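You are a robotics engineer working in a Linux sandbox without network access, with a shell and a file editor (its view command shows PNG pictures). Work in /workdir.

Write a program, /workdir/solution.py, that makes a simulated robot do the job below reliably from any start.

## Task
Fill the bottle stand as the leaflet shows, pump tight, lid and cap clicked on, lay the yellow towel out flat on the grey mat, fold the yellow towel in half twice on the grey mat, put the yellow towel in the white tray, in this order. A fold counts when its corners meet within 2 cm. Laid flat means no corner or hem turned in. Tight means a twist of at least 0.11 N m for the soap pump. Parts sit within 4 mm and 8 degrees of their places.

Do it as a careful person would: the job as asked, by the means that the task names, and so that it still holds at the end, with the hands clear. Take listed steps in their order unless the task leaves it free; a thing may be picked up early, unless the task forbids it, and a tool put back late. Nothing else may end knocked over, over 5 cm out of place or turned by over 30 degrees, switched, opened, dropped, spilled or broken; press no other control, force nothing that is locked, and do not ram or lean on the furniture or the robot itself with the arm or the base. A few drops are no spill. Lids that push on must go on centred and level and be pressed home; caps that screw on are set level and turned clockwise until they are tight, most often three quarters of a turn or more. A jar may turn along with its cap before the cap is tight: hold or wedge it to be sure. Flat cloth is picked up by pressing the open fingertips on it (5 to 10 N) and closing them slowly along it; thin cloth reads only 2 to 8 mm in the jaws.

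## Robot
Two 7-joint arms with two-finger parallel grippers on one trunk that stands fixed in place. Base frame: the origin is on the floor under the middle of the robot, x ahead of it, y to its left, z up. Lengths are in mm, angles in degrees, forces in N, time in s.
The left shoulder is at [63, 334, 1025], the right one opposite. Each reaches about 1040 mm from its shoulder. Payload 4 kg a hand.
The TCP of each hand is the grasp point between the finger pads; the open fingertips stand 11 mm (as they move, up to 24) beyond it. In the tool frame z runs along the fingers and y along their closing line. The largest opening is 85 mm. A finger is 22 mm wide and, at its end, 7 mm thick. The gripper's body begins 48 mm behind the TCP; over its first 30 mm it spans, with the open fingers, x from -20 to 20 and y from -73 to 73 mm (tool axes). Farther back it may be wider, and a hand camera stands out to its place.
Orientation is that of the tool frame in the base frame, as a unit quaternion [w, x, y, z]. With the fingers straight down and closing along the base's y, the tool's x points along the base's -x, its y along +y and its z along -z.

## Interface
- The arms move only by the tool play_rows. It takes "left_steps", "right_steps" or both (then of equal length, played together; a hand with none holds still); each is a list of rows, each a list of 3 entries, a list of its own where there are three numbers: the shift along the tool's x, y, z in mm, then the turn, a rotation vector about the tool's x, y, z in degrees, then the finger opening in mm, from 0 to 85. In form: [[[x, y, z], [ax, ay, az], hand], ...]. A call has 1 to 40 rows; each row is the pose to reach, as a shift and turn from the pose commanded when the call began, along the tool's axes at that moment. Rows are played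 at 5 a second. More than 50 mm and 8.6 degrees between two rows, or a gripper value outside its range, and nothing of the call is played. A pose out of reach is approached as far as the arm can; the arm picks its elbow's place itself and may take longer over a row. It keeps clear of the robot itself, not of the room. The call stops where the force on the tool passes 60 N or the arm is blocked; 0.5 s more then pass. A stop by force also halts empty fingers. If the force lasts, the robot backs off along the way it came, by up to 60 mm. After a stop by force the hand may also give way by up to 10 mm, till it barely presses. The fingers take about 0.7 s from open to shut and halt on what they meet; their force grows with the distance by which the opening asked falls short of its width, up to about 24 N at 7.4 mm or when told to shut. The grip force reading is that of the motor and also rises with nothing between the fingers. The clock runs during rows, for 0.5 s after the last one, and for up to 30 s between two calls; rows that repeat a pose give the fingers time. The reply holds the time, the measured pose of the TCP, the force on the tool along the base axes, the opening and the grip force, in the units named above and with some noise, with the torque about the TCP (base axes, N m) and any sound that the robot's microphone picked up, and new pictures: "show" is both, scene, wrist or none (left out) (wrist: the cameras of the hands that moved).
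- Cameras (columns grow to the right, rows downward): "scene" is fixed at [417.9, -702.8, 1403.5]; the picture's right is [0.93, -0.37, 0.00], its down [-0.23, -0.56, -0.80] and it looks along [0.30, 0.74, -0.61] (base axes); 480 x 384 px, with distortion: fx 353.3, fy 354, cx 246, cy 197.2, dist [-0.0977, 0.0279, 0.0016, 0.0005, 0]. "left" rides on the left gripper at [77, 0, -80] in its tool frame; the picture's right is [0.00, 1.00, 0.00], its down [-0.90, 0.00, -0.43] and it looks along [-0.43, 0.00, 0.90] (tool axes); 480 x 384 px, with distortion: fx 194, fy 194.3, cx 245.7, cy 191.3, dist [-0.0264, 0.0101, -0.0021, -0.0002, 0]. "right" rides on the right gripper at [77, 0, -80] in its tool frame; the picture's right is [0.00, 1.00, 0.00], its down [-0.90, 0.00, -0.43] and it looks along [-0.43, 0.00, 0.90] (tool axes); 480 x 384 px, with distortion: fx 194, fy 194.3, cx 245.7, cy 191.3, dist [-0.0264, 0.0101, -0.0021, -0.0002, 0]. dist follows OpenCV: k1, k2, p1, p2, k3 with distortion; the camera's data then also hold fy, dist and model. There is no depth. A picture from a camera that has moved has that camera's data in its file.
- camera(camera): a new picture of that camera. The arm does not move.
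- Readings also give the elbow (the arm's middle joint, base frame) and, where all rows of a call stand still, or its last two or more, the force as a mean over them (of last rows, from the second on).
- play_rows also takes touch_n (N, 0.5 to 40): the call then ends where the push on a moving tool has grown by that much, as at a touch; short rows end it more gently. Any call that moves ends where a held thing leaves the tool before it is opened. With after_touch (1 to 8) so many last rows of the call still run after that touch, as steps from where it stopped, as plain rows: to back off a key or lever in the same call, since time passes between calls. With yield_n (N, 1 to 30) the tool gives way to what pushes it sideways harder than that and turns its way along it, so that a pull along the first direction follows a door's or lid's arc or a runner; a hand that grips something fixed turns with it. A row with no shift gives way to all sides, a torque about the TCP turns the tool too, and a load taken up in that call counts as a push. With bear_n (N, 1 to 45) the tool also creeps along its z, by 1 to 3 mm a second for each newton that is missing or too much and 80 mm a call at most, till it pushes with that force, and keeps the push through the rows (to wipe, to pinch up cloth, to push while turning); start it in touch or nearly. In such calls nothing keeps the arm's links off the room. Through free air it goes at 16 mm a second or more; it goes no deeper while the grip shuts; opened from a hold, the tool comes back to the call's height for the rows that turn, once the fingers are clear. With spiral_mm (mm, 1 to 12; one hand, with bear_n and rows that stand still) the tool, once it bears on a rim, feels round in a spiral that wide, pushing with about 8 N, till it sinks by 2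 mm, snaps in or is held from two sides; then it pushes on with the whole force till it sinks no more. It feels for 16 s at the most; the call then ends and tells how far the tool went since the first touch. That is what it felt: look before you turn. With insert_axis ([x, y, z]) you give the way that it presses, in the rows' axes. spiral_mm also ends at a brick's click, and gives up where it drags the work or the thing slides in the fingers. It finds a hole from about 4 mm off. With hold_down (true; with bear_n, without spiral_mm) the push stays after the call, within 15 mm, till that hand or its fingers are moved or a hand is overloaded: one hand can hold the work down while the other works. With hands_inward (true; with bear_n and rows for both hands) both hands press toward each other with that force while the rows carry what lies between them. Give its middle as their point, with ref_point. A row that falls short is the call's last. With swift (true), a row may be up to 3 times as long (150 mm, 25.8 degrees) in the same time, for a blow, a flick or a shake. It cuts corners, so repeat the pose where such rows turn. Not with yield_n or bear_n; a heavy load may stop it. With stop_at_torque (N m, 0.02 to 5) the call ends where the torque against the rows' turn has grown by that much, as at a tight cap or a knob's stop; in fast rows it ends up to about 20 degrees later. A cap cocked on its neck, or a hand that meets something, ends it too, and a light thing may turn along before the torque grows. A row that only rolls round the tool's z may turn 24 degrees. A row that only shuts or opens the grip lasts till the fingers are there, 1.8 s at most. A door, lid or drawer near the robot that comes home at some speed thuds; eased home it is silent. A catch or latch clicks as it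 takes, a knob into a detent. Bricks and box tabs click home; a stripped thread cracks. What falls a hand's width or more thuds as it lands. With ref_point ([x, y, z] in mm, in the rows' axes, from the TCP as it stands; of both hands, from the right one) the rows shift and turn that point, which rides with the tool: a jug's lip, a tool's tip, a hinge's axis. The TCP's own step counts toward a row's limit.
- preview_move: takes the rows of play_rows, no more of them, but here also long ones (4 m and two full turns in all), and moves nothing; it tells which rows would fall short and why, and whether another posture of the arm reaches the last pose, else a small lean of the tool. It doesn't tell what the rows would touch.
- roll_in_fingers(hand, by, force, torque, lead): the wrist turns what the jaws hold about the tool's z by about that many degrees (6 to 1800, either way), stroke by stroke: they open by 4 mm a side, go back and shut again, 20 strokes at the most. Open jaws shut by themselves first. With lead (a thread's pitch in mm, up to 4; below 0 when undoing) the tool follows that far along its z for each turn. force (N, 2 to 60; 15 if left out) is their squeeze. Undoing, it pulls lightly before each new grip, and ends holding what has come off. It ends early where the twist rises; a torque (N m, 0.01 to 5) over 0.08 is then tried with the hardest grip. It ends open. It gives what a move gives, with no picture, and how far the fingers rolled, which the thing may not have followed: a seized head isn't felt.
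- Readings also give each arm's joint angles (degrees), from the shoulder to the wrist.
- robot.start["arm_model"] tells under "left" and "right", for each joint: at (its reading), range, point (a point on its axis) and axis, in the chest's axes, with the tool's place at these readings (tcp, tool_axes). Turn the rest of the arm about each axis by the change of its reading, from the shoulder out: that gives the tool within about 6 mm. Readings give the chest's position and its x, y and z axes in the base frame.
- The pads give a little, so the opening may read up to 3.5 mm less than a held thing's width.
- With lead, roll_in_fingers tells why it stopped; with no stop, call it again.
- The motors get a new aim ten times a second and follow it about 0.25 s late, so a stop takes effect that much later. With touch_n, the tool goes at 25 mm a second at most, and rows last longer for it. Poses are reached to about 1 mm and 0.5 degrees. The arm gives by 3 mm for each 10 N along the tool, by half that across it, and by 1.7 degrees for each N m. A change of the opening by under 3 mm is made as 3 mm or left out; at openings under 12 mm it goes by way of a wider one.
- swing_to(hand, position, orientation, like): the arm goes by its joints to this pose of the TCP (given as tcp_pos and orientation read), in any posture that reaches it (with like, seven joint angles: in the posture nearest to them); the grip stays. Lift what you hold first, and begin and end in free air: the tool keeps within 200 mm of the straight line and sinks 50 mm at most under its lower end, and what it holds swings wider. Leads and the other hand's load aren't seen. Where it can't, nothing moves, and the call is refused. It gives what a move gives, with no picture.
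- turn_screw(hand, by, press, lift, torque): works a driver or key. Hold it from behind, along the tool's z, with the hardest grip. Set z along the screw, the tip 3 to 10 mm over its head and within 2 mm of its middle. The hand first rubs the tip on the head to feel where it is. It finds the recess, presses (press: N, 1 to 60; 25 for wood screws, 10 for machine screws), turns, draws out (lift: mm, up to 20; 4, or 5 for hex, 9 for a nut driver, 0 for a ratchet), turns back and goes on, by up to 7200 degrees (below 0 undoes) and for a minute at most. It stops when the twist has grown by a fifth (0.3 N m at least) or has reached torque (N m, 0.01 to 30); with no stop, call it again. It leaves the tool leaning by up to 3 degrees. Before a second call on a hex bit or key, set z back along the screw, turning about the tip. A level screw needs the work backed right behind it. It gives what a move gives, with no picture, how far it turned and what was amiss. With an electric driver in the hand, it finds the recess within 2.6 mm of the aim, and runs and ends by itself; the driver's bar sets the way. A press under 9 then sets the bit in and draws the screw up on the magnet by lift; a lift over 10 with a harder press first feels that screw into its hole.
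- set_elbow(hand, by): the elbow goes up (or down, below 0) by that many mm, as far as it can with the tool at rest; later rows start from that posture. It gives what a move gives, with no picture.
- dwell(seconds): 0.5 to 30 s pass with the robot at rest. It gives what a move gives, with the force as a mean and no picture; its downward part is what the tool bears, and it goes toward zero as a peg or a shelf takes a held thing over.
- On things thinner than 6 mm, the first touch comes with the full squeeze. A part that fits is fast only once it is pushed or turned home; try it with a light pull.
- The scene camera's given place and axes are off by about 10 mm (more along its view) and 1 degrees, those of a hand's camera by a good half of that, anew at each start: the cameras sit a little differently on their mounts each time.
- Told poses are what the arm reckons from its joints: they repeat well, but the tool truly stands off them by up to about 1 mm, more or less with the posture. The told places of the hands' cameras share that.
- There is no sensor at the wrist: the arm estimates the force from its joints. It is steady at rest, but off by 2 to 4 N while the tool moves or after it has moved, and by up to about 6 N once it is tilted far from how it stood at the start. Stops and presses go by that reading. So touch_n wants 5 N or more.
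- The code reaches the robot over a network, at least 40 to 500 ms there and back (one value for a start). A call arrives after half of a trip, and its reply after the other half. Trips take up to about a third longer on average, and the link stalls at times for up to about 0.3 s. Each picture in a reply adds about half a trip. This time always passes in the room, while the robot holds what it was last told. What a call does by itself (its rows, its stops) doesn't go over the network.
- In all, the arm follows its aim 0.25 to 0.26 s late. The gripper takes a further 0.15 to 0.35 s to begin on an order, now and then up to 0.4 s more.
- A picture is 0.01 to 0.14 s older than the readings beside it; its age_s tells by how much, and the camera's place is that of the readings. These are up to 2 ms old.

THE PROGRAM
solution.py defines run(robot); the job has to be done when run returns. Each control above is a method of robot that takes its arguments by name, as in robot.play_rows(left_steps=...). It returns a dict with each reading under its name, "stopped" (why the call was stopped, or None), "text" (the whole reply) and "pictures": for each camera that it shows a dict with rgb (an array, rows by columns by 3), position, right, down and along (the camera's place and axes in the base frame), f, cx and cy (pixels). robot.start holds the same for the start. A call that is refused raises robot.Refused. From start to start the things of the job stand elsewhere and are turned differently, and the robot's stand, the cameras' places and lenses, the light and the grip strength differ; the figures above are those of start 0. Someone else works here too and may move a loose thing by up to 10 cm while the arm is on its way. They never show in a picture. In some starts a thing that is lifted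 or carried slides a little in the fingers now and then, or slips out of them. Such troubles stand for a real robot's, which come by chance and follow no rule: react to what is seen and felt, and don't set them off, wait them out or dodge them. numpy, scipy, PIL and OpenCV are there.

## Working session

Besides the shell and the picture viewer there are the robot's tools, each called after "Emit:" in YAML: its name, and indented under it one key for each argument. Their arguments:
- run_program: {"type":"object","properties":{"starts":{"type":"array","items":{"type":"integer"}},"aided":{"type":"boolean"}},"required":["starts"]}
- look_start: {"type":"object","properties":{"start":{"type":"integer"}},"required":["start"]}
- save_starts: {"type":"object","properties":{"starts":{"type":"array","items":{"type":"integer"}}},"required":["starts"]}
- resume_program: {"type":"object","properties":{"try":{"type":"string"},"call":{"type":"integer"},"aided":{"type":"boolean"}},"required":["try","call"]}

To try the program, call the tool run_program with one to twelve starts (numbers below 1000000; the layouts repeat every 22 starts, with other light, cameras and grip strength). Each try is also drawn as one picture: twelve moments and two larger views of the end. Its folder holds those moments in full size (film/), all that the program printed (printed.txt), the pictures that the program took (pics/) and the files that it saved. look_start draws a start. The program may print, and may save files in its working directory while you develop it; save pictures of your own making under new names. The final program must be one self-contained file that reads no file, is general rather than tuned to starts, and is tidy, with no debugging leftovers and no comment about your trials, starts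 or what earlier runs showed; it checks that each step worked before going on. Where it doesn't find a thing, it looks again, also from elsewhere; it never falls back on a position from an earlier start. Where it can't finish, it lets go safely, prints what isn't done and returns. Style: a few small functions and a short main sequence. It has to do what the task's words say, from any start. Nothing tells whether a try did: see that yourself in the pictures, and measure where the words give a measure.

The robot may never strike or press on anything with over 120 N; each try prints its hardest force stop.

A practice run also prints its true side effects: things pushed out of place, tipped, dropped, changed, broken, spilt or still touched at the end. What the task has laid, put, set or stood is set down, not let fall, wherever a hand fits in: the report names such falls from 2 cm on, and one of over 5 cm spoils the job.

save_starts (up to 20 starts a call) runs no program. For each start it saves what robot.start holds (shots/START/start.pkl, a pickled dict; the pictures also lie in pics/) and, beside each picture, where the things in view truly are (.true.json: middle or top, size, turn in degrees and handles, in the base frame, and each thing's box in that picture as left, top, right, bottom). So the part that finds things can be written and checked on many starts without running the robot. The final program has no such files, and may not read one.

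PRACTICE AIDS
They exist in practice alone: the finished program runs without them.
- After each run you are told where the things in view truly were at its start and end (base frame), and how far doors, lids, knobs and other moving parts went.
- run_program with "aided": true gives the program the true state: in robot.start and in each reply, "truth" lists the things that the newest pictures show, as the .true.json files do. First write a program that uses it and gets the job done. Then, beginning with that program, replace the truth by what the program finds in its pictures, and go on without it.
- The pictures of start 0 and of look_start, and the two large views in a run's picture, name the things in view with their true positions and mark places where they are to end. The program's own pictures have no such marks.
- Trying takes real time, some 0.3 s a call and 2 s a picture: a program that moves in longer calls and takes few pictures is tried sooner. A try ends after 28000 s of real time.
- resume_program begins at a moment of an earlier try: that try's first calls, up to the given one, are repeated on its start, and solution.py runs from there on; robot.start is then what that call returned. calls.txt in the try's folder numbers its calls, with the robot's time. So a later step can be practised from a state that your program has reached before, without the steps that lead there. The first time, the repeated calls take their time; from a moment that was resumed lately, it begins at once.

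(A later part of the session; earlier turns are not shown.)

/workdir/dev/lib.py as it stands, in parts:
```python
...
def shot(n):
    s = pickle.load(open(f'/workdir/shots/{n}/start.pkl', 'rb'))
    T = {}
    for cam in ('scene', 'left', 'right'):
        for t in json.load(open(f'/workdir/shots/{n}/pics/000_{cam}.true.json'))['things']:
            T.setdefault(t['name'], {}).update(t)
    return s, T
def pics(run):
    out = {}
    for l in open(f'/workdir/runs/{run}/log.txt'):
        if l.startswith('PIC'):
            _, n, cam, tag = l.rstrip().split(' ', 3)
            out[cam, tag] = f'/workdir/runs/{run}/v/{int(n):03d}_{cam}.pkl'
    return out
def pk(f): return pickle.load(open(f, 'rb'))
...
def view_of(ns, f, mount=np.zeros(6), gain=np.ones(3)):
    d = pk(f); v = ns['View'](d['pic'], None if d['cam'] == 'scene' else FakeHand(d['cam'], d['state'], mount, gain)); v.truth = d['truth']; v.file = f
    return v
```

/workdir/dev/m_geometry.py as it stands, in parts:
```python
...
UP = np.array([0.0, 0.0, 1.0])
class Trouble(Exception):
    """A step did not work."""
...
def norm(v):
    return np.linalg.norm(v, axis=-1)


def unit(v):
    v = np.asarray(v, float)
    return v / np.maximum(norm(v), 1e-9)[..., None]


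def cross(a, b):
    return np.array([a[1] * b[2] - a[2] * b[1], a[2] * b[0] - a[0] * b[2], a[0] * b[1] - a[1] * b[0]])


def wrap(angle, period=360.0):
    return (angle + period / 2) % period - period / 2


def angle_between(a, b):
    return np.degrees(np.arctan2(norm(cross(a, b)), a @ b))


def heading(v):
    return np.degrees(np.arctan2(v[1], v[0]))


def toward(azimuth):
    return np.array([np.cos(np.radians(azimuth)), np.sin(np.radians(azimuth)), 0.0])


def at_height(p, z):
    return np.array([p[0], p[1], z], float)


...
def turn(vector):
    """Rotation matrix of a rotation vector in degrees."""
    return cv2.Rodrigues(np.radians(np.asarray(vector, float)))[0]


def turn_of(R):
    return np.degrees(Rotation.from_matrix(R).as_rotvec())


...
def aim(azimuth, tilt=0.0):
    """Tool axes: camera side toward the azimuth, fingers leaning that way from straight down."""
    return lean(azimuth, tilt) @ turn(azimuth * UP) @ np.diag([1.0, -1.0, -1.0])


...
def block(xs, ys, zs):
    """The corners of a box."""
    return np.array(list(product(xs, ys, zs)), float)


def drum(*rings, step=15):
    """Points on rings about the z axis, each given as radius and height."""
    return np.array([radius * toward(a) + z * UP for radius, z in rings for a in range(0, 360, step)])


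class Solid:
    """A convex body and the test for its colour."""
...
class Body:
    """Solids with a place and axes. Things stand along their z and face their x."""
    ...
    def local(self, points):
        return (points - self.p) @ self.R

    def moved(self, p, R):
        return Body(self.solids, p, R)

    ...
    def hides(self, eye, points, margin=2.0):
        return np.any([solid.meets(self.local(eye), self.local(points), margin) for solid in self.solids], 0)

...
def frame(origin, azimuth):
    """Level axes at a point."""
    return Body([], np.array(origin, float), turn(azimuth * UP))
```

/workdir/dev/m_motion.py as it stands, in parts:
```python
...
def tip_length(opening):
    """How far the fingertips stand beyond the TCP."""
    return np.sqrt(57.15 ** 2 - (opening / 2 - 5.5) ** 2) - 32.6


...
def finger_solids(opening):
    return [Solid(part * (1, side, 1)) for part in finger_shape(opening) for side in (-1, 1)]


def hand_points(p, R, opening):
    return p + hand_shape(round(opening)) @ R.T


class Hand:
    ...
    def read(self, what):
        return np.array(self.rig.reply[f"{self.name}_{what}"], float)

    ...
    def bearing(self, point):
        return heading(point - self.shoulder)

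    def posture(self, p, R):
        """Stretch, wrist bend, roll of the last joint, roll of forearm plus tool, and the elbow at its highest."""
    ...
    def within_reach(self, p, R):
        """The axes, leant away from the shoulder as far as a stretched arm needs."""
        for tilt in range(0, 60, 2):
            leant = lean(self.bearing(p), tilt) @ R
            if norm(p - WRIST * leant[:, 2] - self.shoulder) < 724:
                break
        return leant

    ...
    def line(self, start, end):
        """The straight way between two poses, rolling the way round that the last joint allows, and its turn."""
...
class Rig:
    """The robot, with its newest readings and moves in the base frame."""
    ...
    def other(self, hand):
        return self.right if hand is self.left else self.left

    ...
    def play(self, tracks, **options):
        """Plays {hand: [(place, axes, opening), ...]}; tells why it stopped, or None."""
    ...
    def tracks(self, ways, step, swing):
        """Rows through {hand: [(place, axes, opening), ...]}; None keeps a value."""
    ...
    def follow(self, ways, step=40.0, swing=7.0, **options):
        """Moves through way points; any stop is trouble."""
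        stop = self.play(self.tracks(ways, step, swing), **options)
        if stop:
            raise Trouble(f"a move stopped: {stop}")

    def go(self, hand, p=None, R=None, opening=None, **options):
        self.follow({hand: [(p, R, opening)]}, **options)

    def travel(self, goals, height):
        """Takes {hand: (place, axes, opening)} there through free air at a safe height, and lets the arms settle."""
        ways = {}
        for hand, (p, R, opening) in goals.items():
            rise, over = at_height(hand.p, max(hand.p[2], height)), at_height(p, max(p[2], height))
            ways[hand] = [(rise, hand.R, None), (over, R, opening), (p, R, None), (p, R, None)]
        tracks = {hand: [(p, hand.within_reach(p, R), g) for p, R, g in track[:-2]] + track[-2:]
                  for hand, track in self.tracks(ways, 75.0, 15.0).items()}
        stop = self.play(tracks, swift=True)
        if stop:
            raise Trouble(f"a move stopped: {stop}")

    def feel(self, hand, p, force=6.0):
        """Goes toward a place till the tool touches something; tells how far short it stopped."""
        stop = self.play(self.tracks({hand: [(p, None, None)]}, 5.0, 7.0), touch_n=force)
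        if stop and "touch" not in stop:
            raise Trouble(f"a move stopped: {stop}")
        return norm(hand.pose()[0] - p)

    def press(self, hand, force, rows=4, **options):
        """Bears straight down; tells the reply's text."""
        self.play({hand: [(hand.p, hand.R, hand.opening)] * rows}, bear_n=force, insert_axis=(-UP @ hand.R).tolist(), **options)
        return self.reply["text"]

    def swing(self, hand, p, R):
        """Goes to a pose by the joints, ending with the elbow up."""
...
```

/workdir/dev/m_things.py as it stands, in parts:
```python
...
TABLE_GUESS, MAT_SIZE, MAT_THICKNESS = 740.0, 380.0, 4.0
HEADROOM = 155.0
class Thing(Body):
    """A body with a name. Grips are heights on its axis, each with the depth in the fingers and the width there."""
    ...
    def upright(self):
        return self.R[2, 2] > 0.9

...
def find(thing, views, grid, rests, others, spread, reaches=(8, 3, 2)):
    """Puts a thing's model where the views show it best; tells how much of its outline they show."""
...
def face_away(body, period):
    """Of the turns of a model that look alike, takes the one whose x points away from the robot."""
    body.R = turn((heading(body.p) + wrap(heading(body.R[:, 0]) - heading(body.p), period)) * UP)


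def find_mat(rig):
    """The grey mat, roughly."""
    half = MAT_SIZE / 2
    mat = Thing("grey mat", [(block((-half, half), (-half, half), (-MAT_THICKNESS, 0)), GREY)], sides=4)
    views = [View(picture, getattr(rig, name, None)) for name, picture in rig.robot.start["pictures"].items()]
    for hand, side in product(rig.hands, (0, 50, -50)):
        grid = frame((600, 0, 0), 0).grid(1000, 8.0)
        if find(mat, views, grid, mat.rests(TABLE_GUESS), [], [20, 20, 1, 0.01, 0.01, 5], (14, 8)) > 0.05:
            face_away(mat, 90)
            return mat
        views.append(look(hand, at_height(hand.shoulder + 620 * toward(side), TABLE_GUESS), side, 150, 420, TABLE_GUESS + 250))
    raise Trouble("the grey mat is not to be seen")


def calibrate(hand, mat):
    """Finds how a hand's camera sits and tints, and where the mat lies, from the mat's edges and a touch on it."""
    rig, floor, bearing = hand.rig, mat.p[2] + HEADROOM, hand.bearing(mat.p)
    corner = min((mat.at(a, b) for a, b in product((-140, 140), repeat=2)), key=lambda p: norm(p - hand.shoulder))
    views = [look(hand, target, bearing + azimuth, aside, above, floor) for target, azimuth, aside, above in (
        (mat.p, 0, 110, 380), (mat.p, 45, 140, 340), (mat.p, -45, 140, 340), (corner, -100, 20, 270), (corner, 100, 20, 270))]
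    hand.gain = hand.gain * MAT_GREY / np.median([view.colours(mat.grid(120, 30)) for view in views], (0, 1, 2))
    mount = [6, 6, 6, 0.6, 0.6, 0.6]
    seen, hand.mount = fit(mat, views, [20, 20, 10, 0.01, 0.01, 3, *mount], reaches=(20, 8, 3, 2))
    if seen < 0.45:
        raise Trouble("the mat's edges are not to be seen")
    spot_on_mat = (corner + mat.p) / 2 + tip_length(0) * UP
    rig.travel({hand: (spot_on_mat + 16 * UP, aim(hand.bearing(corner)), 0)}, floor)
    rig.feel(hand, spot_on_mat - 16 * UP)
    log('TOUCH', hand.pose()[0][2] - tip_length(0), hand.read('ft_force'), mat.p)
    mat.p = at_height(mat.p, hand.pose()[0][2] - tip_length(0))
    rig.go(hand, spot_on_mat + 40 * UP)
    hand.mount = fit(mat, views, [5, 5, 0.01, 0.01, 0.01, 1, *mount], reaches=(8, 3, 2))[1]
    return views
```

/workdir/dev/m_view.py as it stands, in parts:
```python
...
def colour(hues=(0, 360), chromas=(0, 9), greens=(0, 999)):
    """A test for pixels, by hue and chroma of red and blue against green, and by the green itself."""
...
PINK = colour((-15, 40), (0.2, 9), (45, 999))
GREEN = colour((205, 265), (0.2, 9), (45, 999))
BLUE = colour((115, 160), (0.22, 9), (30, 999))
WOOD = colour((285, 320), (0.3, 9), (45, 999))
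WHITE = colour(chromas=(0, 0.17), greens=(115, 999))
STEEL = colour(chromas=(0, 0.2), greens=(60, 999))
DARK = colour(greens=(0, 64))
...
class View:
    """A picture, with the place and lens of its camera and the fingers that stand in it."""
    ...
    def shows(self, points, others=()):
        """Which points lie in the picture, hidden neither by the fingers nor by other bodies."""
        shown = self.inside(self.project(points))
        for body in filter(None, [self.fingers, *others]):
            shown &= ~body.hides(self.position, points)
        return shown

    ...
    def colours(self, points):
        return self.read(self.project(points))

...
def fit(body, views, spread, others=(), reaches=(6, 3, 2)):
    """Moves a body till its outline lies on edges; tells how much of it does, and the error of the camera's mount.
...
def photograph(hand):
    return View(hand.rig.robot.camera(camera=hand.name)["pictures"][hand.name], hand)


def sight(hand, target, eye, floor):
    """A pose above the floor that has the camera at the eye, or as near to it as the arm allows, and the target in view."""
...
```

```bash
cd /workdir; python3 - <<'E'
s=open('/workdir/dev/m_things.py').read()
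s=s.replace("[20, 20, 1, 0.01, 0.01, 5], (14, 8)) > 0.05","[20, 20, 0.01, 0.01, 0.01, 5], (14, 8)) > 0.1")
open('/workdir/dev/m_things.py','w').write(s)
s=open('/workdir/dev/m_motion.py').read()
s=s.replace('"touch" not in stop','"as much as was asked" not in stop')
s=s.replace('''    def travel(self, goals, height):
        """Takes {hand: (place, axes, opening)} there through free air at a safe height, and lets the arms settle."""''','''    def travel(self, goals, height, swift=True):
        """Takes {hand: (place, axes, opening)} there through free air at a safe height, and lets the arms settle."""''')
s=s.replace('''self.tracks(ways, 75.0, 15.0).items()}
        stop = self.play(tracks, swift=True)''','''self.tracks(ways, *((75.0, 15.0) if swift else (30.0, 6.0))).items()}
        stop = self.play(tracks, swift=swift)''')
open('/workdir/dev/m_motion.py','w').write(s)
E
cat > dev/m_stand.py <<'E'


# ---------------------------------------------------------------- the bottle stand

STANDING = [3, 3, 2, 0.01, 0.01, 5]
LOOSE = [3, 3, 3, 4, 4, 4]
SPARE = 16.0
STROKE, NOZZLE_PLAY = 70.0, 26.0


def make_things():
    """The stand, its parts and the pump's holder. Labels, slots and nozzle point along -x."""
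    nozzle = np.concatenate([block([-x], (-4.3, 4.3), (38.5 - 0.19 * x, 43.5 - 0.19 * x)) for x in np.linspace(5, 33.7, 6)])
    return (Thing("bottle stand", [(block((-35.8, 35.8), (-101, 101), (0, 26)), WOOD)], sides=2),
            Thing("soap bottle", [(block((-25.8, 25.8), (-25.8, 25.8), (0, 88.5)), PINK), (drum((11.8, 88.5), (11.8, 103)), PINK)],
                  [(68, 14, 52)], label=(66, 42, 62), sides=4),
            Thing("freshener jar", [(drum((26.7, 0), (26.7, 45.5)), GREEN), (drum((21.2, 45.5), (21.2, 54.3)), GREEN)],
                  [(36, 9, 53)], label=(86, 24, 40)),
            Thing("gargle bottle", [(drum((20.6, 0), (20.6, 59.5), (11, 68.5)), DARK), (drum((13.7, 76), (13.7, 87.3)), WHITE)],
                  [(50, 12, 41)], label=(120, 27, 53)),
            Thing("dosing cap", [(drum((16.6, 0), (16.5, 24)), BLUE)], [(14, 8, 34)]),
            Thing("vented lid", [(drum((26.2, 0), (26.6, 18)), WHITE)], [(11, 7, 53)]),
            Thing("pump holder", [(drum((29, 0), (29, 8)), STEEL), (drum((11, 8), (11, 102)), STEEL)]),
            Thing("soap pump", [(drum((15.5, 0), (15.5, 18)), WHITE), (drum((11, 34), (11, 44)), WHITE), (nozzle, WHITE),
                                (drum((4.5, 18), (4.5, 34), step=45), WHITE),
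                                (drum(*((2.5, z) for z in np.linspace(-77, 0, 8)), step=45), WHITE)],
                  [(12, 6, 31), (-22, 6, 5), (-42, 6, 5)], sides=1))


def turn_to_label(bottle, views, others):
    """Turns a bottle's model about its axis till its label lies where the views show it."""
    span, low, high = bottle.label
    side, azimuths = bottle.solids[0], np.arange(0, 360, 2)
    outward = np.array([toward(a) for a in azimuths])
    reach = outward @ side.normals.T / np.where(abs(side.normals[:, 2]) < 0.1, -side.offsets, np.inf)
    normals = side.normals[reach.argmax(1)] @ bottle.R.T
    points = bottle.place(outward / reach.max(1)[:, None] + np.linspace(low, high, 7)[:, None, None] * UP)
    votes = weights = 0.0
    for view in views:
        weight = np.clip((unit(view.position - points) * normals).sum(-1) - 0.12, 0, 1) ** 2 * view.shows(points, others)
        votes, weights = votes + (weight * (1.3 - 2.0 * side.colour(view.colours(points)))).sum(0), weights + weight.sum(0)
    turns = np.arange(0, 360, 90 if bottle.sides else 2) + 0.0
    covered = abs(wrap(azimuths - 180 - turns[:, None])) < span / 2
    bottle.R = bottle.R @ turn(turns[(covered @ (votes / (weights + 0.05))).argmax()] * UP)


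def turn_to_slots(lid, views):
    """Turns the lid's model till its slots lie on the dark stripes."""
    along, across = np.meshgrid(np.linspace(-12, 12, 9), np.arange(-10.5, 11, 3.5))
    stripes = np.stack([along, across, np.full_like(along, 18)], -1)
    turns = [lid.R @ turn(azimuth * UP) for azimuth in range(0, 180, 2)]
    lid.R = max(turns, key=lambda R: sum(view.colours(lid.p + stripes @ R.T).mean((1, 2)) @ [3, -4, 3, -4, 3, -4, 3] for view in views))


def grasps(part):
    """Ways to hold a part as it rests: place and axes of the tool in the part's axes, width, and which grip it is."""
    if part.upright():
        ways = [aim(azimuth, tilt) for azimuth in range(0, 360, 90 if part.sides == 4 else 15) for tilt in (0, 10, 20, 32, -10, -20, -32)]
    elif abs(part.R[2, 2]) < 0.4:
        azimuth = wrap(heading(part.R[2]))
        azimuth -= wrap(azimuth, 90) if part.sides == 4 else 0
        ways = [aim(azimuth + 90 + 90 * side, side * tilt) for side in (1, -1) for tilt in (45, 52, 60, 68, 80, 90, 100, 115, 130)]
    else:
        raise Trouble(f"the {part.name} lies upside down")
    own = part.moved(np.zeros(3), np.eye(3)).points()
    for (number, (height, depth, width)), R in product(enumerate(part.grips[:1] if part.upright() else part.grips), ways):
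        p = height * UP - (tip_length(width) - depth) * R[:, 2]
        if Body(finger_solids(width + 6), p, R).gap(own) > 1:
            yield p, R, width, number


def gap_between(first, second):
    return min(first.gap(second.points()), second.gap(first.points()))


class Bench:
    """The bottle stand, the things about it and the hand that works there."""

    def __init__(self, mat):
        self.mat, self.hand, self.seats = mat, None, {}
        self.things = self.stand, self.soap, self.jar, self.gargle, self.cap, self.lid, self.holder, self.pump = make_things()

    @property
    def table(self):
        return self.mat.p[2] - MAT_THICKNESS

    def others(self, *left_out):
        return [thing for thing in self.things if thing.p is not None and thing not in left_out]

    def obstacles(self, *left_out):
        """The other things, and the leaflet that leans back behind the stand."""
        leaflet = Solid(np.r_[block((88, 400), (-230, 230), [0]), block((230, 400), (-230, 230), [260])])
        return self.others(*left_out) + [Body([leaflet], self.stand.p, self.stand.R)]

    def look(self, target, azimuth, aside, above):
        return look(self.hand, target, self.hand.bearing(target) + azimuth, aside, above, self.table + HEADROOM + 10)

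    # Seeing

    def confirm(self, thing, views, least=0.3):
        """Fits a thing near where it was; tells whether it is there."""
        p, R = thing.p, thing.R
        spread = STANDING if thing.R[2, 2] > 0.9999 and thing is not self.pump else LOOSE
        seen = fit(thing, views, spread, self.others(thing))[0]
        log('CONFIRM', thing.name, f'{seen:.2f}', thing.p - p, turn_of(thing.R @ R.T))
        if seen < least or norm(thing.p - p) > 12:
            thing.p, thing.R = p, R
            return False
        return True

    def search(self, thing, views):
        """Finds a thing anew, standing or lying."""
        middle = self.mat.p if self.stand.p is None else self.stand.at(-110, 0)
        grid, others = frame(middle, 0).grid(*((640, 5.0) if self.stand.p is None else (440, 3.0))), self.others(thing)
        choices = [(grid, thing.rests(self.table), STANDING), (grid, thing.rests(self.table, lying=True), LOOSE)]
        if thing is self.pump and self.holder.p is not None:
            held = [(turn(azimuth * UP), self.table + 88) for azimuth in range(0, 360, 10)]
            choices[0] = frame(self.holder.p, 0).grid(48, 3.0), held, [3, 3, 3, 1, 1, 8]
        best = 0.25, None, thing.R
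        for grid, rests, spread in choices[:2 if thing.grips else 1]:
            seen = find(thing, views, grid, rests, [other for other in others if other is not self.holder], spread)
            best = max(best, (seen, thing.p, thing.R), key=lambda found: found[0])
            if seen > 0.45:
                break
        seen, thing.p, thing.R = best
        log('SEARCH', thing.name, f'{seen:.2f}', thing.p, thing.R[:, 0] * 100, thing.R[:, 2] * 100)
        if thing is self.stand and thing.p is not None:
            face_away(thing, 180)

    def survey(self, held=None):
        """Finds all things, looking from more places while one is missing."""
        views, middle = [], self.stand.at(-110, 40)
        for places in ([(0, 0, 0, 70, 370), (0, 0, 60, 180, 290), (0, 0, -60, 180, 290)],
                       [(0, 160, 0, 40, 300), (0, -160, 0, 40, 300), (80, 0, 0, 20, 300)]):
            views += [self.look(middle + self.stand.R @ (ahead, left, 0), *way) for ahead, left, *way in places]
            before = self.stand.moved(self.stand.p, self.stand.R)
            for thing in self.things:
                if thing in self.seats and self.stand.p is not None:
                    thing.p = self.stand.place(before.local(thing.p))
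                elif thing is not held and (thing.p is None or not self.confirm(thing, views)):
                    self.search(thing, views)
            if self.stand.p is None:
                raise Trouble("the bottle stand is not to be seen")
            if len(self.others()) == len(self.things):
                return

    def inspect(self, part):
        """Takes a close look at a part from both sides, and finds its front."""
        for _ in range(3):
            if part.p is not None:
                views = [self.look(part.points().mean(0), side, 150, 210) for side in (-100, 100)]
                if self.confirm(part, views):
                    if part.label:
                        turn_to_label(part, views, self.others(part))
                    if part is self.lid:
                        turn_to_slots(part, views)
                    return
            self.survey()
        raise Trouble(f"the {part.name} is not to be seen")

    # Planning

    def rate(self, p, R, opening, rise, obstacles):
        """How well the hand gets to a pose from above: 1 is with ease, under 0 not at all."""
        ease = min(self.hand.ease(p, R), self.hand.ease(p + rise * UP, R))
        if ease <= 0 or abs(R[2, 1]) > 0.15:
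            return -1.0
        points = hand_points(p, R, opening)
        column = np.concatenate([points + up * UP for up in (0, 25, 50, 80)])
        column = column[column[:, 2] < max(points[:, 2].min() + 1, self.table + HEADROOM)]
        gap = min(body.gap(column) for body in obstacles)
        return min(ease, (gap - 1) / 7, (points[:, 2].min() - self.table - 1) / 1.5) - 0.002 * angle_between(R[:, 2], -UP)

    def rates(self, part, holds, p, R, rise):
        obstacles = self.obstacles(part) + [part.moved(p, R)]
        return np.array([self.rate(p + R @ place, R @ axes, width + SPARE, rise, obstacles) for place, axes, width, _ in holds])

    def free_place(self, part):
        """A place on the mat, clear of other things, at a handy distance."""
        places = self.mat.grid(110, 22).reshape(-1, 3)
        near = [min(other.gap(place + 20 * UP) for other in self.others(part)) for place in places]
        return places[np.argmin(abs(norm((places - self.hand.shoulder)[:, :2]) - 570) + 5 * np.maximum(0, 150 - np.array(near))
                                + 0.3 * norm(places - self.stand.p))]

    def plan(self, part, p, turns, entry):
        """A grasp that takes a part to its seat, or else to a handier pose on the mat: grasp, place, axes, and which."""
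        holds = list(grasps(part))
        now = self.rates(part, holds, part.p, part.R, 30)
        usable = np.array([number == 0 and (part is not self.pump or not part.moved(np.zeros(3), np.eye(3)).hides(
            place + axes @ self.hand.camera, np.array([-83 * UP]), 0.0)[0]) for place, axes, _, number in holds])
        seated = np.array([np.where(usable, self.rates(part, holds, p, R, entry + 10), -1) for R in turns])
        direct = np.minimum(now, seated)
        which, hold = np.unravel_index(direct.argmax(), direct.shape)
        best = direct.max(), holds[hold], p, turns[which], True
        if best[0] < 0.35:
            spot_on_mat = self.free_place(part)
            for azimuth in range(0, 360, 30):
                R = turn(azimuth * UP) @ (np.eye(3) if part.upright() else part.R)
                shape = part.moved(np.zeros(3), R).points()
                place = spot_on_mat - at_height(shape.mean(0), shape[:, 2].min())
                there = self.rates(part, holds, place, R, 30)
                score = min(np.minimum(now, there).max(), np.minimum(there, seated).max()) - 0.2
                if score > best[0] and not (part is self.pump and part.upright()):
                    best = score, holds[np.minimum(now, there).argmax()], place, R, False
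        log('PLAN', part.name, f'{best[0]:.2f} direct {direct.max():.2f} now {now.max():.2f} seat {seated.max():.2f}', best[4], best[1][3],
            'pick', part.R @ best[1][1][:, 0] * 100, part.R @ best[1][1][:, 2] * 100, 'put', best[3] @ best[1][1][:, 0] * 100, best[3] @ best[1][1][:, 2] * 100)
        if best[0] < -0.15:
            raise Trouble(f"there is no way to take hold of the {part.name}")
        return best[1:]

    # Handling

    def follow_hand(self, part):
        p, R = self.hand.pose()
        part.p, part.R = p + R @ self.hold[0], R @ self.hold[1]

    def note_hold(self, part):
        p, R = self.hand.pose()
        self.hold = (part.p - p) @ R, R.T @ part.R

    def tool_for(self, part, p, R):
        """The pose to command so that the held part gets to this one."""
        self.follow_hand(part)
        change = R @ part.R.T
        return p + change @ (self.hand.p - part.p), change @ self.hand.R

    def pick(self, part, grasp):
        hand, rig, (place, axes, width, _) = self.hand, self.hand.rig, grasp
        p, R = part.place(place), part.R @ axes
        over = p + (part.points()[:, 2].max() + 12 - hand_points(p, R, width + SPARE)[:, 2].min()) * UP
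        rig.travel({hand: (over, hand.within_reach(over, R), 85)}, self.table + HEADROOM + 30)
        before = part.p, part.R
        if not self.confirm(part, [photograph(hand)]):
            raise Trouble(f"the {part.name} has moved")
        if part.upright() and not part.sides:
            part.R = before[1]
        p, R = part.place(place), part.R @ axes
        rig.go(hand, over, hand.within_reach(over, R), width + SPARE)
        rig.go(hand, p + min(30, over[2] - p[2]) * UP, R, step=15)
        if rig.feel(hand, p, 8.0) > 3:
            raise Trouble(f"the fingers met something at the {part.name}")
        rig.go(hand, opening=0)
        log('GRIP', part.name, hand.read('width'), hand.read('grip_force'), hand.read('ft_force'), hand.pose()[0] - p)
        if abs(hand.read("width") - width + 1.5) > 4:
            raise Trouble(f"the fingers missed the {part.name}")
        self.note_hold(part)

    def carry(self, part, p, R):
        """Takes the held part to a pose, no higher than it must go to clear the other things."""
        hand, obstacles = self.hand, self.obstacles(part)
        goal = self.tool_for(part, p, R)
        for height in max(hand.p[2] + 20, goal[0][2]) + np.arange(0, 200, 12):
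            at = hand.line((at_height(hand.p, height), hand.R), (at_height(goal[0], height), goal[1]))[0]
            for place, axes in map(at, np.linspace(0, 1, 20)):
                axes = hand.within_reach(place, axes)
                load, points = part.moved(place + axes @ self.hold[0], axes @ self.hold[1]), hand_points(place, axes, hand.read("width"))
                if (min(load.points()[:, 2].min(), points[:, 2].min()) < self.table + 14
                        or any(min(body.gap(points), gap_between(body, load)) < 9 for body in obstacles)):
                    break
            else:
                break
        hand.rig.travel({hand: (*goal, None)}, height, swift=False)
        self.follow_hand(part)

    def sight_hold(self, part, base=None):
        """Sees how the part sits in the fingers, and where its base is."""
        self.follow_hand(part)
        view, before = photograph(self.hand), (part.p, part.R)
        seen = fit(part, [view], [1.5, 1.5, 1.5, 0.5, 0.5, 0.5], (), (8, 4, 2))[0]
        log('HOLD', part.name, f'{seen:.2f}', part.p - before[0], turn_of(part.R @ before[1].T))
        if seen < 0.25:
            raise Trouble(f"the {part.name} has shifted in the fingers")
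        self.note_hold(part)
        if base and not self.confirm(base, [view], 0.2):
            raise Trouble(f"the {base.name} has moved")

    def let_go(self, width):
        hand = self.hand
        hand.rig.go(hand, opening=min(85, width + SPARE))
        top = at_height(hand.p, max(hand.p[2] + 50, self.table + HEADROOM + 30))
        hand.rig.follow({hand: [(p, hand.within_reach(p, hand.R), None) for p in np.linspace(hand.p, top, 7)[1:]]})

    def set_down(self, part, p, R):
        """Puts the held part on a free place."""
        self.carry(part, p + 12 * UP, R)
        self.sight_hold(part)
        self.hand.rig.go(self.hand, *self.tool_for(part, p + 10 * UP, R))
        self.hand.rig.feel(self.hand, self.hand.p - 14 * UP)
        self.follow_hand(part)
        self.let_go(self.hand.read("width"))

    def insert(self, part, base, offset, R, entry, slack):
        """Lowers the held part into or onto its base, till it is within the slack of its seat."""
        hand, rig = self.hand, self.hand.rig
        self.carry(part, base.place(offset) + (entry + 10) * UP, R)
        for _ in range(3):
            self.sight_hold(part, base)
            rig.go(hand, *self.tool_for(part, base.place(offset) + (entry + 5) * UP, R))
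            rig.go(hand, hand.p + self.tool_for(part, base.place(offset) + (entry + 5) * UP, R)[0] - hand.p)
            rig.feel(hand, hand.p - (entry + 9) * UP)
            self.follow_hand(part)
            log('INSERT', part.name, base.local(part.p) - offset, turn_of(part.R @ R.T), hand.read('ft_force'))
            if part.p[2] > base.place(offset)[2] + slack:
                rig.press(hand, 10, spiral_mm=4)
                self.follow_hand(part)
                log('SPIRAL', part.name, base.local(part.p) - offset, hand.read('ft_force'))
            if part.p[2] < base.place(offset)[2] + slack:
                return
            rig.go(hand, at_height(hand.p, hand.p[2] + base.place(offset)[2] + entry + 10 - part.p[2]), step=10)
        raise Trouble(f"the {part.name} does not go home")

    def bring(self, part, base, offset, turns, entry, slack):
        """Fetches a part, by way of the mat if need be, and holds it on its seat."""
        for _ in range(4):
            self.inspect(part)
            grasp, p, R, direct = self.plan(part, base.place(offset), [self.stand.R @ turn(a * UP) for a in turns], entry)
            self.pick(part, grasp)
            if direct:
                return self.insert(part, base, np.array(offset, float), R, entry, slack)
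            self.set_down(part, p, R)
        raise Trouble(f"the {part.name} cannot be turned the right way")

    def stroke(self, torque):
        """Turns the pump's collar clockwise by one stroke, with the fingers clear of the nozzle; tells whether it got tight."""
        hand, rig, pump = self.hand, self.hand.rig, self.pump
        bearing, (height, depth, width) = hand.bearing(pump.p), pump.grips[0]

        def pose(azimuth, tilt):
            R = aim(bearing + azimuth, tilt)
            return pump.at(0, 0, height) - (tip_length(width) - depth - 2) * R[:, 2], R

        tilt = max(range(0, 36, 6), key=lambda t: min(0.3, *(hand.ease(*pose(a, t)) for a in (-STROKE, 0, STROKE))))
        first = min(STROKE, STROKE + 2 * NOZZLE_PLAY - (STROKE + NOZZLE_PLAY + bearing - heading(pump.R[:, 0])) % 180)
        p, R = pose(first, tilt)
        if norm(hand.p - p) > 45:
            rig.travel({hand: (p + 50 * UP, hand.within_reach(p + 50 * UP, R), 85)}, self.table + HEADROOM + 30)
            rig.follow({hand: [(q, hand.within_reach(q, R), None) for q in np.linspace(p + 40 * UP, p, 4)]})
        else:
            rig.follow({hand: [(*pose(a, tilt), 85) for a in np.linspace(wrap(heading(hand.R[:, 0]) - bearing), first, 8)]})
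        rig.go(hand, p, R)
        self.confirm(pump, [photograph(hand)])
        rig.go(hand, *pose(first, tilt))
        rig.go(hand, opening=0)
        log('STROKE', tilt, first, 'z', pump.p[2] - self.soap.p[2], 'nozzle', wrap(heading(pump.R[:, 0])), hand.read('width'), hand.read('ft_force'), hand.read('torque').tolist())
        start = hand.R
        stop = rig.play({hand: [(*pose(a, tilt), 0) for a in np.arange(first, -STROKE, -4.0)]}, bear_n=6,
                        insert_axis=(-UP @ hand.R).tolist(), stop_at_torque=torque)
        turned = turn_of(hand.R @ start.T)[2]
        pump.R = turn(turned * UP) @ pump.R
        log('TURNED', turned, stop, hand.read('ft_force'), hand.read('torque').tolist(), hand.pose()[0] - p)
        rig.go(hand, opening=85)
        return stop
E
cat > dev/devlog.py <<'E'


# ---- development aids
import os, time, pickle, json, re, traceback
START = int(re.search(r'start(\d+)', os.getcwd()).group(1)) if re.search(r'start(\d+)', os.getcwd()) else -1
_LOG = open('log.txt', 'a') if START >= 0 else None
np.set_printoptions(precision=1, suppress=True, linewidth=200)
def log(*a):
    print(*[round(float(x), 2) if isinstance(x, (float, np.floating)) else x for x in a], file=_LOG, flush=True)
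class Spy:
    def __init__(s, robot):
        s._r = robot; s.start = robot.start; s.Refused = robot.Refused; s.n = 0; s.t0 = time.time(); s.last = robot.start; s.truth = robot.start.get('truth'); s.T = {}; s.rig = None
        s.note(s.truth)
    def note(s, truth):
        for t in truth or []: s.T.setdefault(t['name'], {}).update(t)
    def __getattr__(s, name):
        def call(**kw):
            try:
                r = getattr(s._r, name)(**kw)
            except s.Refused as e:
                log('REFUSED', name, e); raise
            s.n += 1
            if 'time_s' in r: s.last = r
            if r.get('truth') is not None: s.truth = r['truth']; s.note(s.truth)
            hs = [h for h in ('left', 'right') if h + '_steps' in kw or kw.get('hand') == h]
            o = {k: (v if not isinstance(v, list) else np.round(v, 2).tolist()) for k, v in kw.items() if not k.endswith('_steps')}
            msg = f"#{s.n} t={r.get('time_s')} rt={time.time()-s.t0:.0f} {name} {o}"
            if 'time_s' in r:
                for h in hs:
                    msg += f" | {h[0]} n={len(kw.get(h+'_steps',[]))} p={r[h+'_tcp_pos']} w={r[h+'_width']} gf={r[h+'_grip_force']} F={r[h+'_ft_force']} Tz={r[h+'_torque'][2]} q={np.round(r[h+'_joint angles']).astype(int).tolist()}"
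            extra = [l for l in r['text'].split('\n') if not re.match(r'(left_|right_|chest|time_s|taken|left joints allow|right joints allow)', l)]
            log(msg, *(['>>', *extra] if extra else []))
            for cam, pic in r['pictures'].items():
                os.makedirs('v', exist_ok=True)
                h = getattr(s.rig, cam, None)
                pickle.dump({'cam': cam, 'pic': pic, 'state': {k: v for k, v in s.last.items() if k not in ('pictures', 'arm_model', 'truth')}, 'truth': r.get('truth'),
                             'mount': h and h.mount, 'gain': h and h.gain}, open(f'v/{s.n:03d}_{cam}.pkl', 'wb'))
            return r
        return call
    def thing(s, name, key='centre'):
        return next((t for t in s.truth if t['name'] == name and key in t), None)
def report(robot, bench, tag, things=None):
    for t in things or bench.things:
        k = robot.T.get(t.name)
        if k is None or t.p is None: log('TRUTH', tag, t.name, 'missing', t.p, k); continue
        q = t.local(t.points()); c = t.place((q.min(0) + q.max(0)) / 2)
        log('TRUTH', tag, t.name, 'err', c - k['centre'], 'yaw', wrap(heading(t.R[:, 0]) - k['yaw'] - 90), 'true', k['centre'], k['yaw'], k['tilt'])
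E
cat > dev/x8.py <<'E'

def run(robot):
    robot = Spy(robot); rig = robot.rig = Rig(robot)
    try: job(robot, rig)
    except Exception: log(traceback.format_exc())

def job(robot, rig):
    for h in rig.hands: rig.swing(h, *h.rest)
    mat = find_mat(rig); B = Bench(mat)
    B.hand = hand = min(rig.hands, key=lambda h: norm(h.shoulder - mat.at(0, 320)))
    views = calibrate(hand, mat); log('MAT', mat.p, heading(mat.R[:, 0]), hand.mount.round(2).tolist(), hand.gain.round(2).tolist())
    B.search(B.stand, [View(v, hand) if False else v for v in views])
    B.survey(); report(robot, B, 'survey')
    def show(part):
        v = B.look(part.p + 30 * UP, 0, 170, 220); B.confirm(part, [v]); report(robot, B, 'placed', [part, B.stand])
    for part, y in ((B.jar, -3), (B.gargle, -69), (B.soap, 65)):
        B.bring(part, B.stand, (0, y, 5), [0], 21, 6); B.let_go(part.grips[0][2]); B.seats[part] = 1; show(part)
    B.bring(B.pump, B.soap, (0, 0, 89), range(0, 360, 30), 91, 9); B.let_go(31); show(B.pump)
    for k in range(9):
        if B.stroke(0.2): break
    B.let_go(85); show(B.pump)
    for part, base, z, entry, turns in ((B.lid, B.jar, 42, 12.5, [0, 180]), (B.cap, B.gargle, 67, 20.5, range(0, 360, 30))):
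        B.bring(part, base, (0, 0, z), turns, entry, 8)
        rig.press(hand, 22, 8); B.follow_hand(part); log('PRESSED', base.local(part.p), hand.read('ft_force'))
        R = hand.R; B.let_go(part.grips[0][2]); show(part)
        top = part.at(0, 0, part.local(part.points())[:, 2].max()) - tip_length(0) * R[:, 2]
        rig.travel({hand: (top + 10 * UP, R, 0)}, 925); rig.feel(hand, top - 10 * UP); z0 = hand.pose()[0][2]
        rig.press(hand, 35, 8); log('TOP', z0 - top[2], hand.pose()[0][2] - top[2], hand.read('ft_force')); B.let_go(0); show(part)
E
cat > tools/build.sh <<'E'
cd /workdir; x=$1; cat dev/m_geometry.py dev/m_motion.py dev/m_view.py dev/m_things.py dev/m_stand.py $(ls dev/m_towel.py dev/m_main.py 2>/dev/null) dev/devlog.py dev/$x.py > solution.py; python3 -m py_compile solution.py && wc -l solution.py
E
cat > /tmp/t2.py <<'E'
import sys,time; sys.path.insert(0,'/workdir/dev')
from lib import *
ns=load('geometry','motion','view','things','stand'); ns['log']=lambda *a:print('  ',*a); globals().update(ns)
CAL=pk('/workdir/runs/013_cal.pkl')
RUNS=(('013_start0','left'),('013_start4','left'),('013_start13','left'),('013_start18','right'))
for run,cam in RUNS:
    print(run)
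    P=pics(run); T=pk(f'/workdir/runs/{run}/T.pkl'); s,_=shot(int(run.split('start')[1])); rig=Rig(types.SimpleNamespace(start=s))
    vs={k[1]:view_of(ns,f,*CAL[run,cam]) for k,f in P.items() if k[0]==cam}
    m=T['grey mat']; B=Bench(frame(m['top'],m['yaw']+90)); B.hand=getattr(rig,cam)
    t0=time.time(); B.search(B.stand,[v for k,v in vs.items() if k.startswith('cal')])
    views=[vs[f'sur{k}'] for k in range(3)]
    for t in B.things[1:]: B.search(t,views)
    print('time',time.time()-t0)
    for t in B.things:
        if t.label: turn_to_label(t,views+[vs['sur3'],vs['sur4']],B.others(t))
        if t is B.lid: turn_to_slots(t,[vs['vented lid top']])
        k=T[t.name]; q=t.local(t.points()); c=t.place((q.min(0)+q.max(0))/2); print('  ',t.name,c-k['centre'],round(wrap(heading(t.R[:,0])-k['yaw']-90)),end=';')
    print()
    for part,base,off,turns,entry in ((B.jar,B.stand,(0,-3,5),[0],21),(B.gargle,B.stand,(0,-69,5),[0],21),(B.soap,B.stand,(0,65,5),[0],21),(B.pump,B.soap,(0,0,89),range(0,360,30),91),(B.lid,B.jar,(0,0,42),[0,180],12),(B.cap,B.gargle,(0,0,67),range(0,360,30),20)):
        for k in range(3):
            t0=time.time()
            try: g,p,R,direct=B.plan(part,base.place(off),[B.stand.R@turn(a*UP) for a in turns],entry)
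            except Trouble as e: print(e); break
            part.p,part.R=p,R
            if time.time()-t0>1.5: print('   t',round(time.time()-t0,1))
            if direct: break
t0=time.time(); print(sight(rig.right,np.array([700,-300,770.]),np.array([700,-150,980.]),905),time.time()-t0)
E
python3 /tmp/t2.py 2>&1 | grep -v SEARCH
```

```text
013_start0
time 12.048692226409912
   bottle stand [ 0.9  1.8 -0.8] 0;   soap bottle [0.2 1.7 1.8] -1;   freshener jar [ 1.   0.6 -0. ] -2;   gargle bottle [ 1.6  1.1 -0.1] 2;   dosing cap [1.7 0.7 0.5] -21;   vented lid [0.6 1.3 0.1] 179;   pump holder [1.4 1.3 0.8] 1;   soap pump [ 1.   1.8 -0.9] -172;
   PLAN freshener jar 0.96 direct 0.96 now 0.96 seat 0.96 True 0 pick [-67.6  71.6  17.4] [-11.9  12.6 -98.5] put [ 49.5 -85.1  17.4] [  8.7 -15.  -98.5]
   PLAN gargle bottle 0.96 direct 0.96 now 0.98 seat 0.96 True 0 pick [ 79.6  58.  -17.4] [-14.  -10.2 -98.5] put [-69.4 -69.8 -17.4] [ 12.2  12.3 -98.5]
   PLAN soap bottle 0.70 direct 0.70 now 1.00 seat 0.70 True 0 pick [ 92.7 -15.7  34.2] [ 33.7  -5.7 -94. ] put [94.   0.3 34.2] [ 34.2   0.1 -94. ]
   PLAN soap pump -0.45 direct -1.00 now 1.00 seat -0.25 False 1 pick [83.2 55.5  1.1] [   0.9    0.6 -100. ] put [83.2 55.5  1.1] [   0.9    0.6 -100. ]
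there is no way to take hold of the soap pump
   PLAN vented lid 0.95 direct 0.95 now 0.98 seat 0.95 True 0 pick [ 73.4 -65.6 -17.4] [-12.9  11.6 -98.5] put [-49.  -85.4 -17.4] [  8.6  15.1 -98.5]
   PLAN dosing cap 0.98 direct 0.98 now 1.00 seat 0.98 True 0 pick [ -1.   98.5 -17.4] [  0.2 -17.4 -98.5] put [-49.5  85.1 -17.4] [  8.7 -15.  -98.5]
   t 2.7
013_start4
time 13.28104281425476
   bottle stand [ 2.4 -0.1 -1. ] 0;   soap bottle [ 1.  -1.1  0.1] -1;   freshener jar [-0.2 -1.1  0.2] 1;   gargle bottle [ 0.6 -0.5 -1.1] -84;   dosing cap [ 0.8  0.3 -1.2] -52;   vented lid [ 1.1 -0.2 -0.7] 179;Traceback (most recent call last):
  File "/tmp/t2.py", line 18, in <module>
    k=T[t.name]; q=t.local(t.points()); c=t.place((q.min(0)+q.max(0))/2); print('  ',t.name,c-k['centre'],round(wrap(heading(t.R[:,0])-k['yaw']-90)),end=';')
                           ~~~~~~~~^^
  File "sol", line 139, in points
  File "sol", line 130, in place
TypeError: unsupported operand type(s) for +: 'NoneType' and 'float'
```

```bash
cd /workdir; cat > /tmp/t3.py <<'E'
import sys,time; sys.path.insert(0,'/workdir/dev')
from lib import *
ns=load('geometry','motion','view','things','stand'); ns['log']=lambda *a:print('  ',*a); globals().update(ns)
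def bench(n):
    s,T=shot(n); rig=Rig(types.SimpleNamespace(start=s)); m=T['grey mat']; mat=frame(m['top'],m['yaw']+90); B=Bench(mat)
    B.hand=min(rig.hands,key=lambda h:norm(h.shoulder-mat.at(0,320)))
    T.setdefault('bottle stand',{'centre':mat.at(45,323),'yaw':m['yaw']}); T.setdefault('pump holder',{'centre':mat.at(-60,320),'yaw':0})
    for t in B.things:
        k=T[t.name]; t.p=at_height(k['centre'],740); t.R=turn((k['yaw']+90)*UP)
    k=T['soap pump']; t=B.pump
    if k['tilt']==0: t.p=at_height(B.holder.p,828)
    else:
        z=toward(k['yaw']+(0 if k['centre'][2]>758 else 270)); x=-unit(cross(UP,z))+0.25*UP; x=unit(x); t.R=np.c_[x,cross(z,x),z]; t.p=np.array(k['centre'])-t.R@(-9.5,0,-17); t.p[2]=max(t.p[2],755.5)
    return B
if __name__=='__main__':
    B=bench(0); h=B.hand
    for part,y in ((B.jar,-3),(B.gargle,-69),(B.soap,65)): part.p=B.stand.at(0,y,5); part.R=B.stand.R
    part=B.pump; p=B.soap.at(0,0,89)
    print(json.load(open('/workdir/shots/0/pics/000_scene.true.json')).keys(), shot(0)[0]['arm_model']['left']['range'])
    for place,axes,w,n in grasps(part):
        if n: continue
        hid=part.moved(np.zeros(3),np.eye(3)).hides(place+axes@h.camera,np.array([-83*UP]),0.)[0]
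        o=[]
        for a in range(0,360,15):
            R=turn(a*UP); P,A=p+R@place,R@axes; az=wrap(heading(A[:,2])-h.bearing(p))
            if abs(az)>75: continue
            pts=hand_points(P,A,w+16); g=min((b.gap(pts),getattr(b,'name','x')[:6]) for b in B.obstacles(part)+[part.moved(p,R)])
            o.append((int(az),f"{int(az)}:{min(h.ease(P,A),h.ease(P+101*UP,A)):.1f}/{h.posture(P,A)[2]:.0f}/{g[0]:.0f}{g[1][-3:]}"))
        print(round(angle_between(axes[:,2],-UP)),'camtop' if axes[2,0]>0 else 'camlow','hidden' if hid else '',*[x[1] for x in sorted(o)])
E
python3 /tmp/t3.py; grep -h "joints allow" runs/013_start0/*.txt | head -2; python3 -c "
import pickle; s=pickle.load(open('/workdir/shots/0/start.pkl','rb')); print(s['text'][-600:])"
```

```text
dict_keys(['time_s', 'things']) [[-175.0, 175.0], [-126.0, 126.0], [-175.0, 175.0], [2.0, 145.0], [-175.0, 175.0], [-117.0, 117.0], [-175.0, 175.0]]
45 camtop hidden -72:0.9/105/2p b -57:1.0/103/2p b -42:1.0/99/2p b -27:1.0/95/2p b -12:1.0/-29/2p b 2:1.0/6/2p b 17:1.0/38/2p b 32:1.0/-97/2p b 47:1.0/-101/2p b 62:1.0/-104/2p b
52 camtop hidden -72:1.0/110/1p b -57:1.0/112/1p b -42:1.0/114/1p b -27:1.0/-34/1p b -12:1.0/-15/1p b 2:1.0/3/1p b 17:1.0/21/1p b 32:1.0/39/1p b 47:1.0/-113/1p b 62:1.0/-111/1p b
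60 camtop hidden -72:1.0/115/1p b -57:1.0/121/1p b -42:1.0/-37/1p b -27:1.0/-21/1p b -12:1.0/-8/1p b 2:1.0/1/1p b 17:1.0/12/1p b 32:1.0/26/1p b 47:1.0/-126/1p b 62:1.0/-119/1p b
68 camtop hidden -72:1.0/119/1p b -57:1.0/129/1p b -42:1.0/-29/1p b -27:1.0/-14/1p b -12:1.0/-4/1p b 2:1.0/1/1p b 17:1.0/7/-6p h 32:1.0/19/-5p h 47:1.0/34/1p b 62:1.0/-126/1p b
80 camtop  -72:0.8/123/1p b -57:1.0/138/1p b -42:1.0/-22/1p b -27:1.0/-8/1p b -12:1.0/-1/1p b 2:1.0/0/1p b 17:1.0/3/-8p h 32:1.0/12/-5p h 47:1.0/27/1p b 62:1.0/-133/1p b
90 camtop  -72:0.5/123/2p b -57:1.0/-36/2p b -42:1.0/-19/2p b -27:1.0/-6/2p b -12:1.0/-0/-1p h 2:1.0/-0/-5p h 17:1.0/1/-6p h 32:1.0/9/-4p h 47:1.0/24/-2p h 62:1.0/43/-4gle
100 camtop  -72:0.1/-64/-1p b -57:1.0/-36/1p b -42:1.0/-18/-1p b -27:1.0/-6/-1p b -12:0.8/0/-2p b 2:0.6/-0/-3p h 17:1.0/1/-8p h 32:1.0/9/-5p h 47:1.0/24/-1p b 62:1.0/43/-12gle
115 camtop  -72:-0.6/-72/-6ted -57:0.6/-41/-2p b -42:0.6/-21/-4p b -27:0.4/-8/-4p b -12:0.0/-2/-3p b 2:-0.1/0/-6p h 17:0.1/3/-4p b 32:0.5/12/-3tle 47:0.6/27/-11tle 62:0.5/49/-20she
130 camtop  -72:-1.3/-70/-6p b -57:0.0/-52/-6p b -42:-0.1/-29/-6p b -27:-0.3/-14/-7p b -12:-0.5/-5/-3p b 2:-0.6/1/-7p h 17:-0.4/8/-8p h 32:-0.2/18/-11tle 47:-0.0/35/-21she 62:-0.4/63/-15she
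45 camlow  -72:0.9/-75/2p b -57:1.0/-77/2p b -42:0.9/-81/2p b -27:0.5/-85/2p b -12:0.1/151/2p b 2:-0.3/-174/2p b 17:0.2/-142/2p b 32:0.7/83/2p b 47:1.0/79/2p b 62:1.0/76/2p b
52 camlow  -72:1.0/-70/1p b -57:1.0/-68/1p b -42:1.0/-66/1p b -27:0.6/146/1p b -12:0.1/165/1p b 2:-0.2/-177/1p b 17:0.3/-159/-3p h 32:0.7/-141/-3p h 47:1.0/67/1p b 62:1.0/69/1p b
60 camlow  -72:1.0/-65/1p b -57:1.0/-59/1p b -42:0.9/143/1p b -27:0.4/159/1p b -12:-0.1/172/1p b 2:-0.3/-179/1p b 17:0.1/-168/-8p h 32:0.5/-154/-6p h 47:1.0/54/1p b 62:1.0/61/1p b
68 camlow  -72:1.0/-61/1p b -57:1.0/-51/1p b -42:0.6/151/1p b -27:0.1/166/1p b -12:-0.2/176/1p b 2:-0.3/-179/1p b 17:-0.1/-173/-9p h 32:0.3/-161/-7p h 47:0.8/-146/1p b 62:1.0/54/-3gle
80 camlow  -72:0.8/-57/1p b -57:1.0/-42/1p b -42:0.4/158/1p b -27:-0.1/172/1p b -12:-0.3/179/1p b 2:-0.3/-180/1p b 17:-0.2/-177/-9p h 32:0.1/-168/-7p h 47:0.6/-153/1p b 62:1.0/47/-3gle
90 camlow  -72:0.5/-57/2p b -57:0.9/144/2p b -42:0.3/161/2p b -27:-0.1/174/2p b -12:-0.3/180/-1p h 2:-0.3/180/-5p h 17:-0.3/-179/-7p h 32:-0.0/-171/-6p h 47:0.5/-156/-3tle 62:1.0/-137/-9tle
100 camlow  -72:0.1/116/-1p b -57:0.9/144/1p b -42:0.3/162/-1p b -27:-0.1/174/-1p b -12:-0.3/-180/-2p b 2:-0.3/180/-3p h 17:-0.3/-179/-6p h 32:-0.0/-171/-6p h 47:0.5/-156/-8tle 62:0.9/-137/-12tle
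115 camlow  -72:-0.6/108/-6ted -57:0.6/139/-2p b -42:0.4/159/-4p b -27:-0.1/172/-4p b -12:-0.3/178/-3p b 2:-0.3/-180/-6p h 17:-0.2/-177/-8p h 32:0.1/-168/-5p h 47:0.6/-153/-12tle 62:0.4/-131/-15she
130 camlow  -72:-1.3/110/-6p b -57:-0.3/128/-6p b -42:-0.1/151/-6p b -27:-0.3/166/-7p b -12:-0.5/175/-3p b 2:-0.6/-179/-7p h 17:-0.4/-172/-8p h 32:-0.2/-162/-8tle 47:-0.0/-145/-21she 62:-0.4/-117/-13she
1, 1.0, 0.0]
left_ft_force: [0.0, 0.0, 0.0]
left_torque: [0.0, 0.0, 0.0]
left_width: 85.3
left_grip_force: 0.2
left_joint angles: [34.2, 26.0, 65.0, 82.0, -23.5, 86.6, -150.0]
left_elbow: [222.2, 231.0, 1400.0]
right_tcp_pos: [450.8, -91.1, 1037.1]
right_orientation: [0.0, 0.0, 1.0, 0.0]
right_ft_force: [0.0, 0.0, 0.0]
right_torque: [0.0, 0.0, 0.0]
right_width: 85.3
right_grip_force: 0.0
right_joint angles: [11.4, 24.2, -30.5, 81.0, 12.3, 78.1, 137.8]
right_elbow: [226.9, -303.1, 1410.0]
chest position: [-0.1, -0.0, 1024.9]
chest axes: [[1.0, -0.0002, 0.0], [0.0002, 1.0, 0.0], [0.0, 0.0, 1.0]]
```

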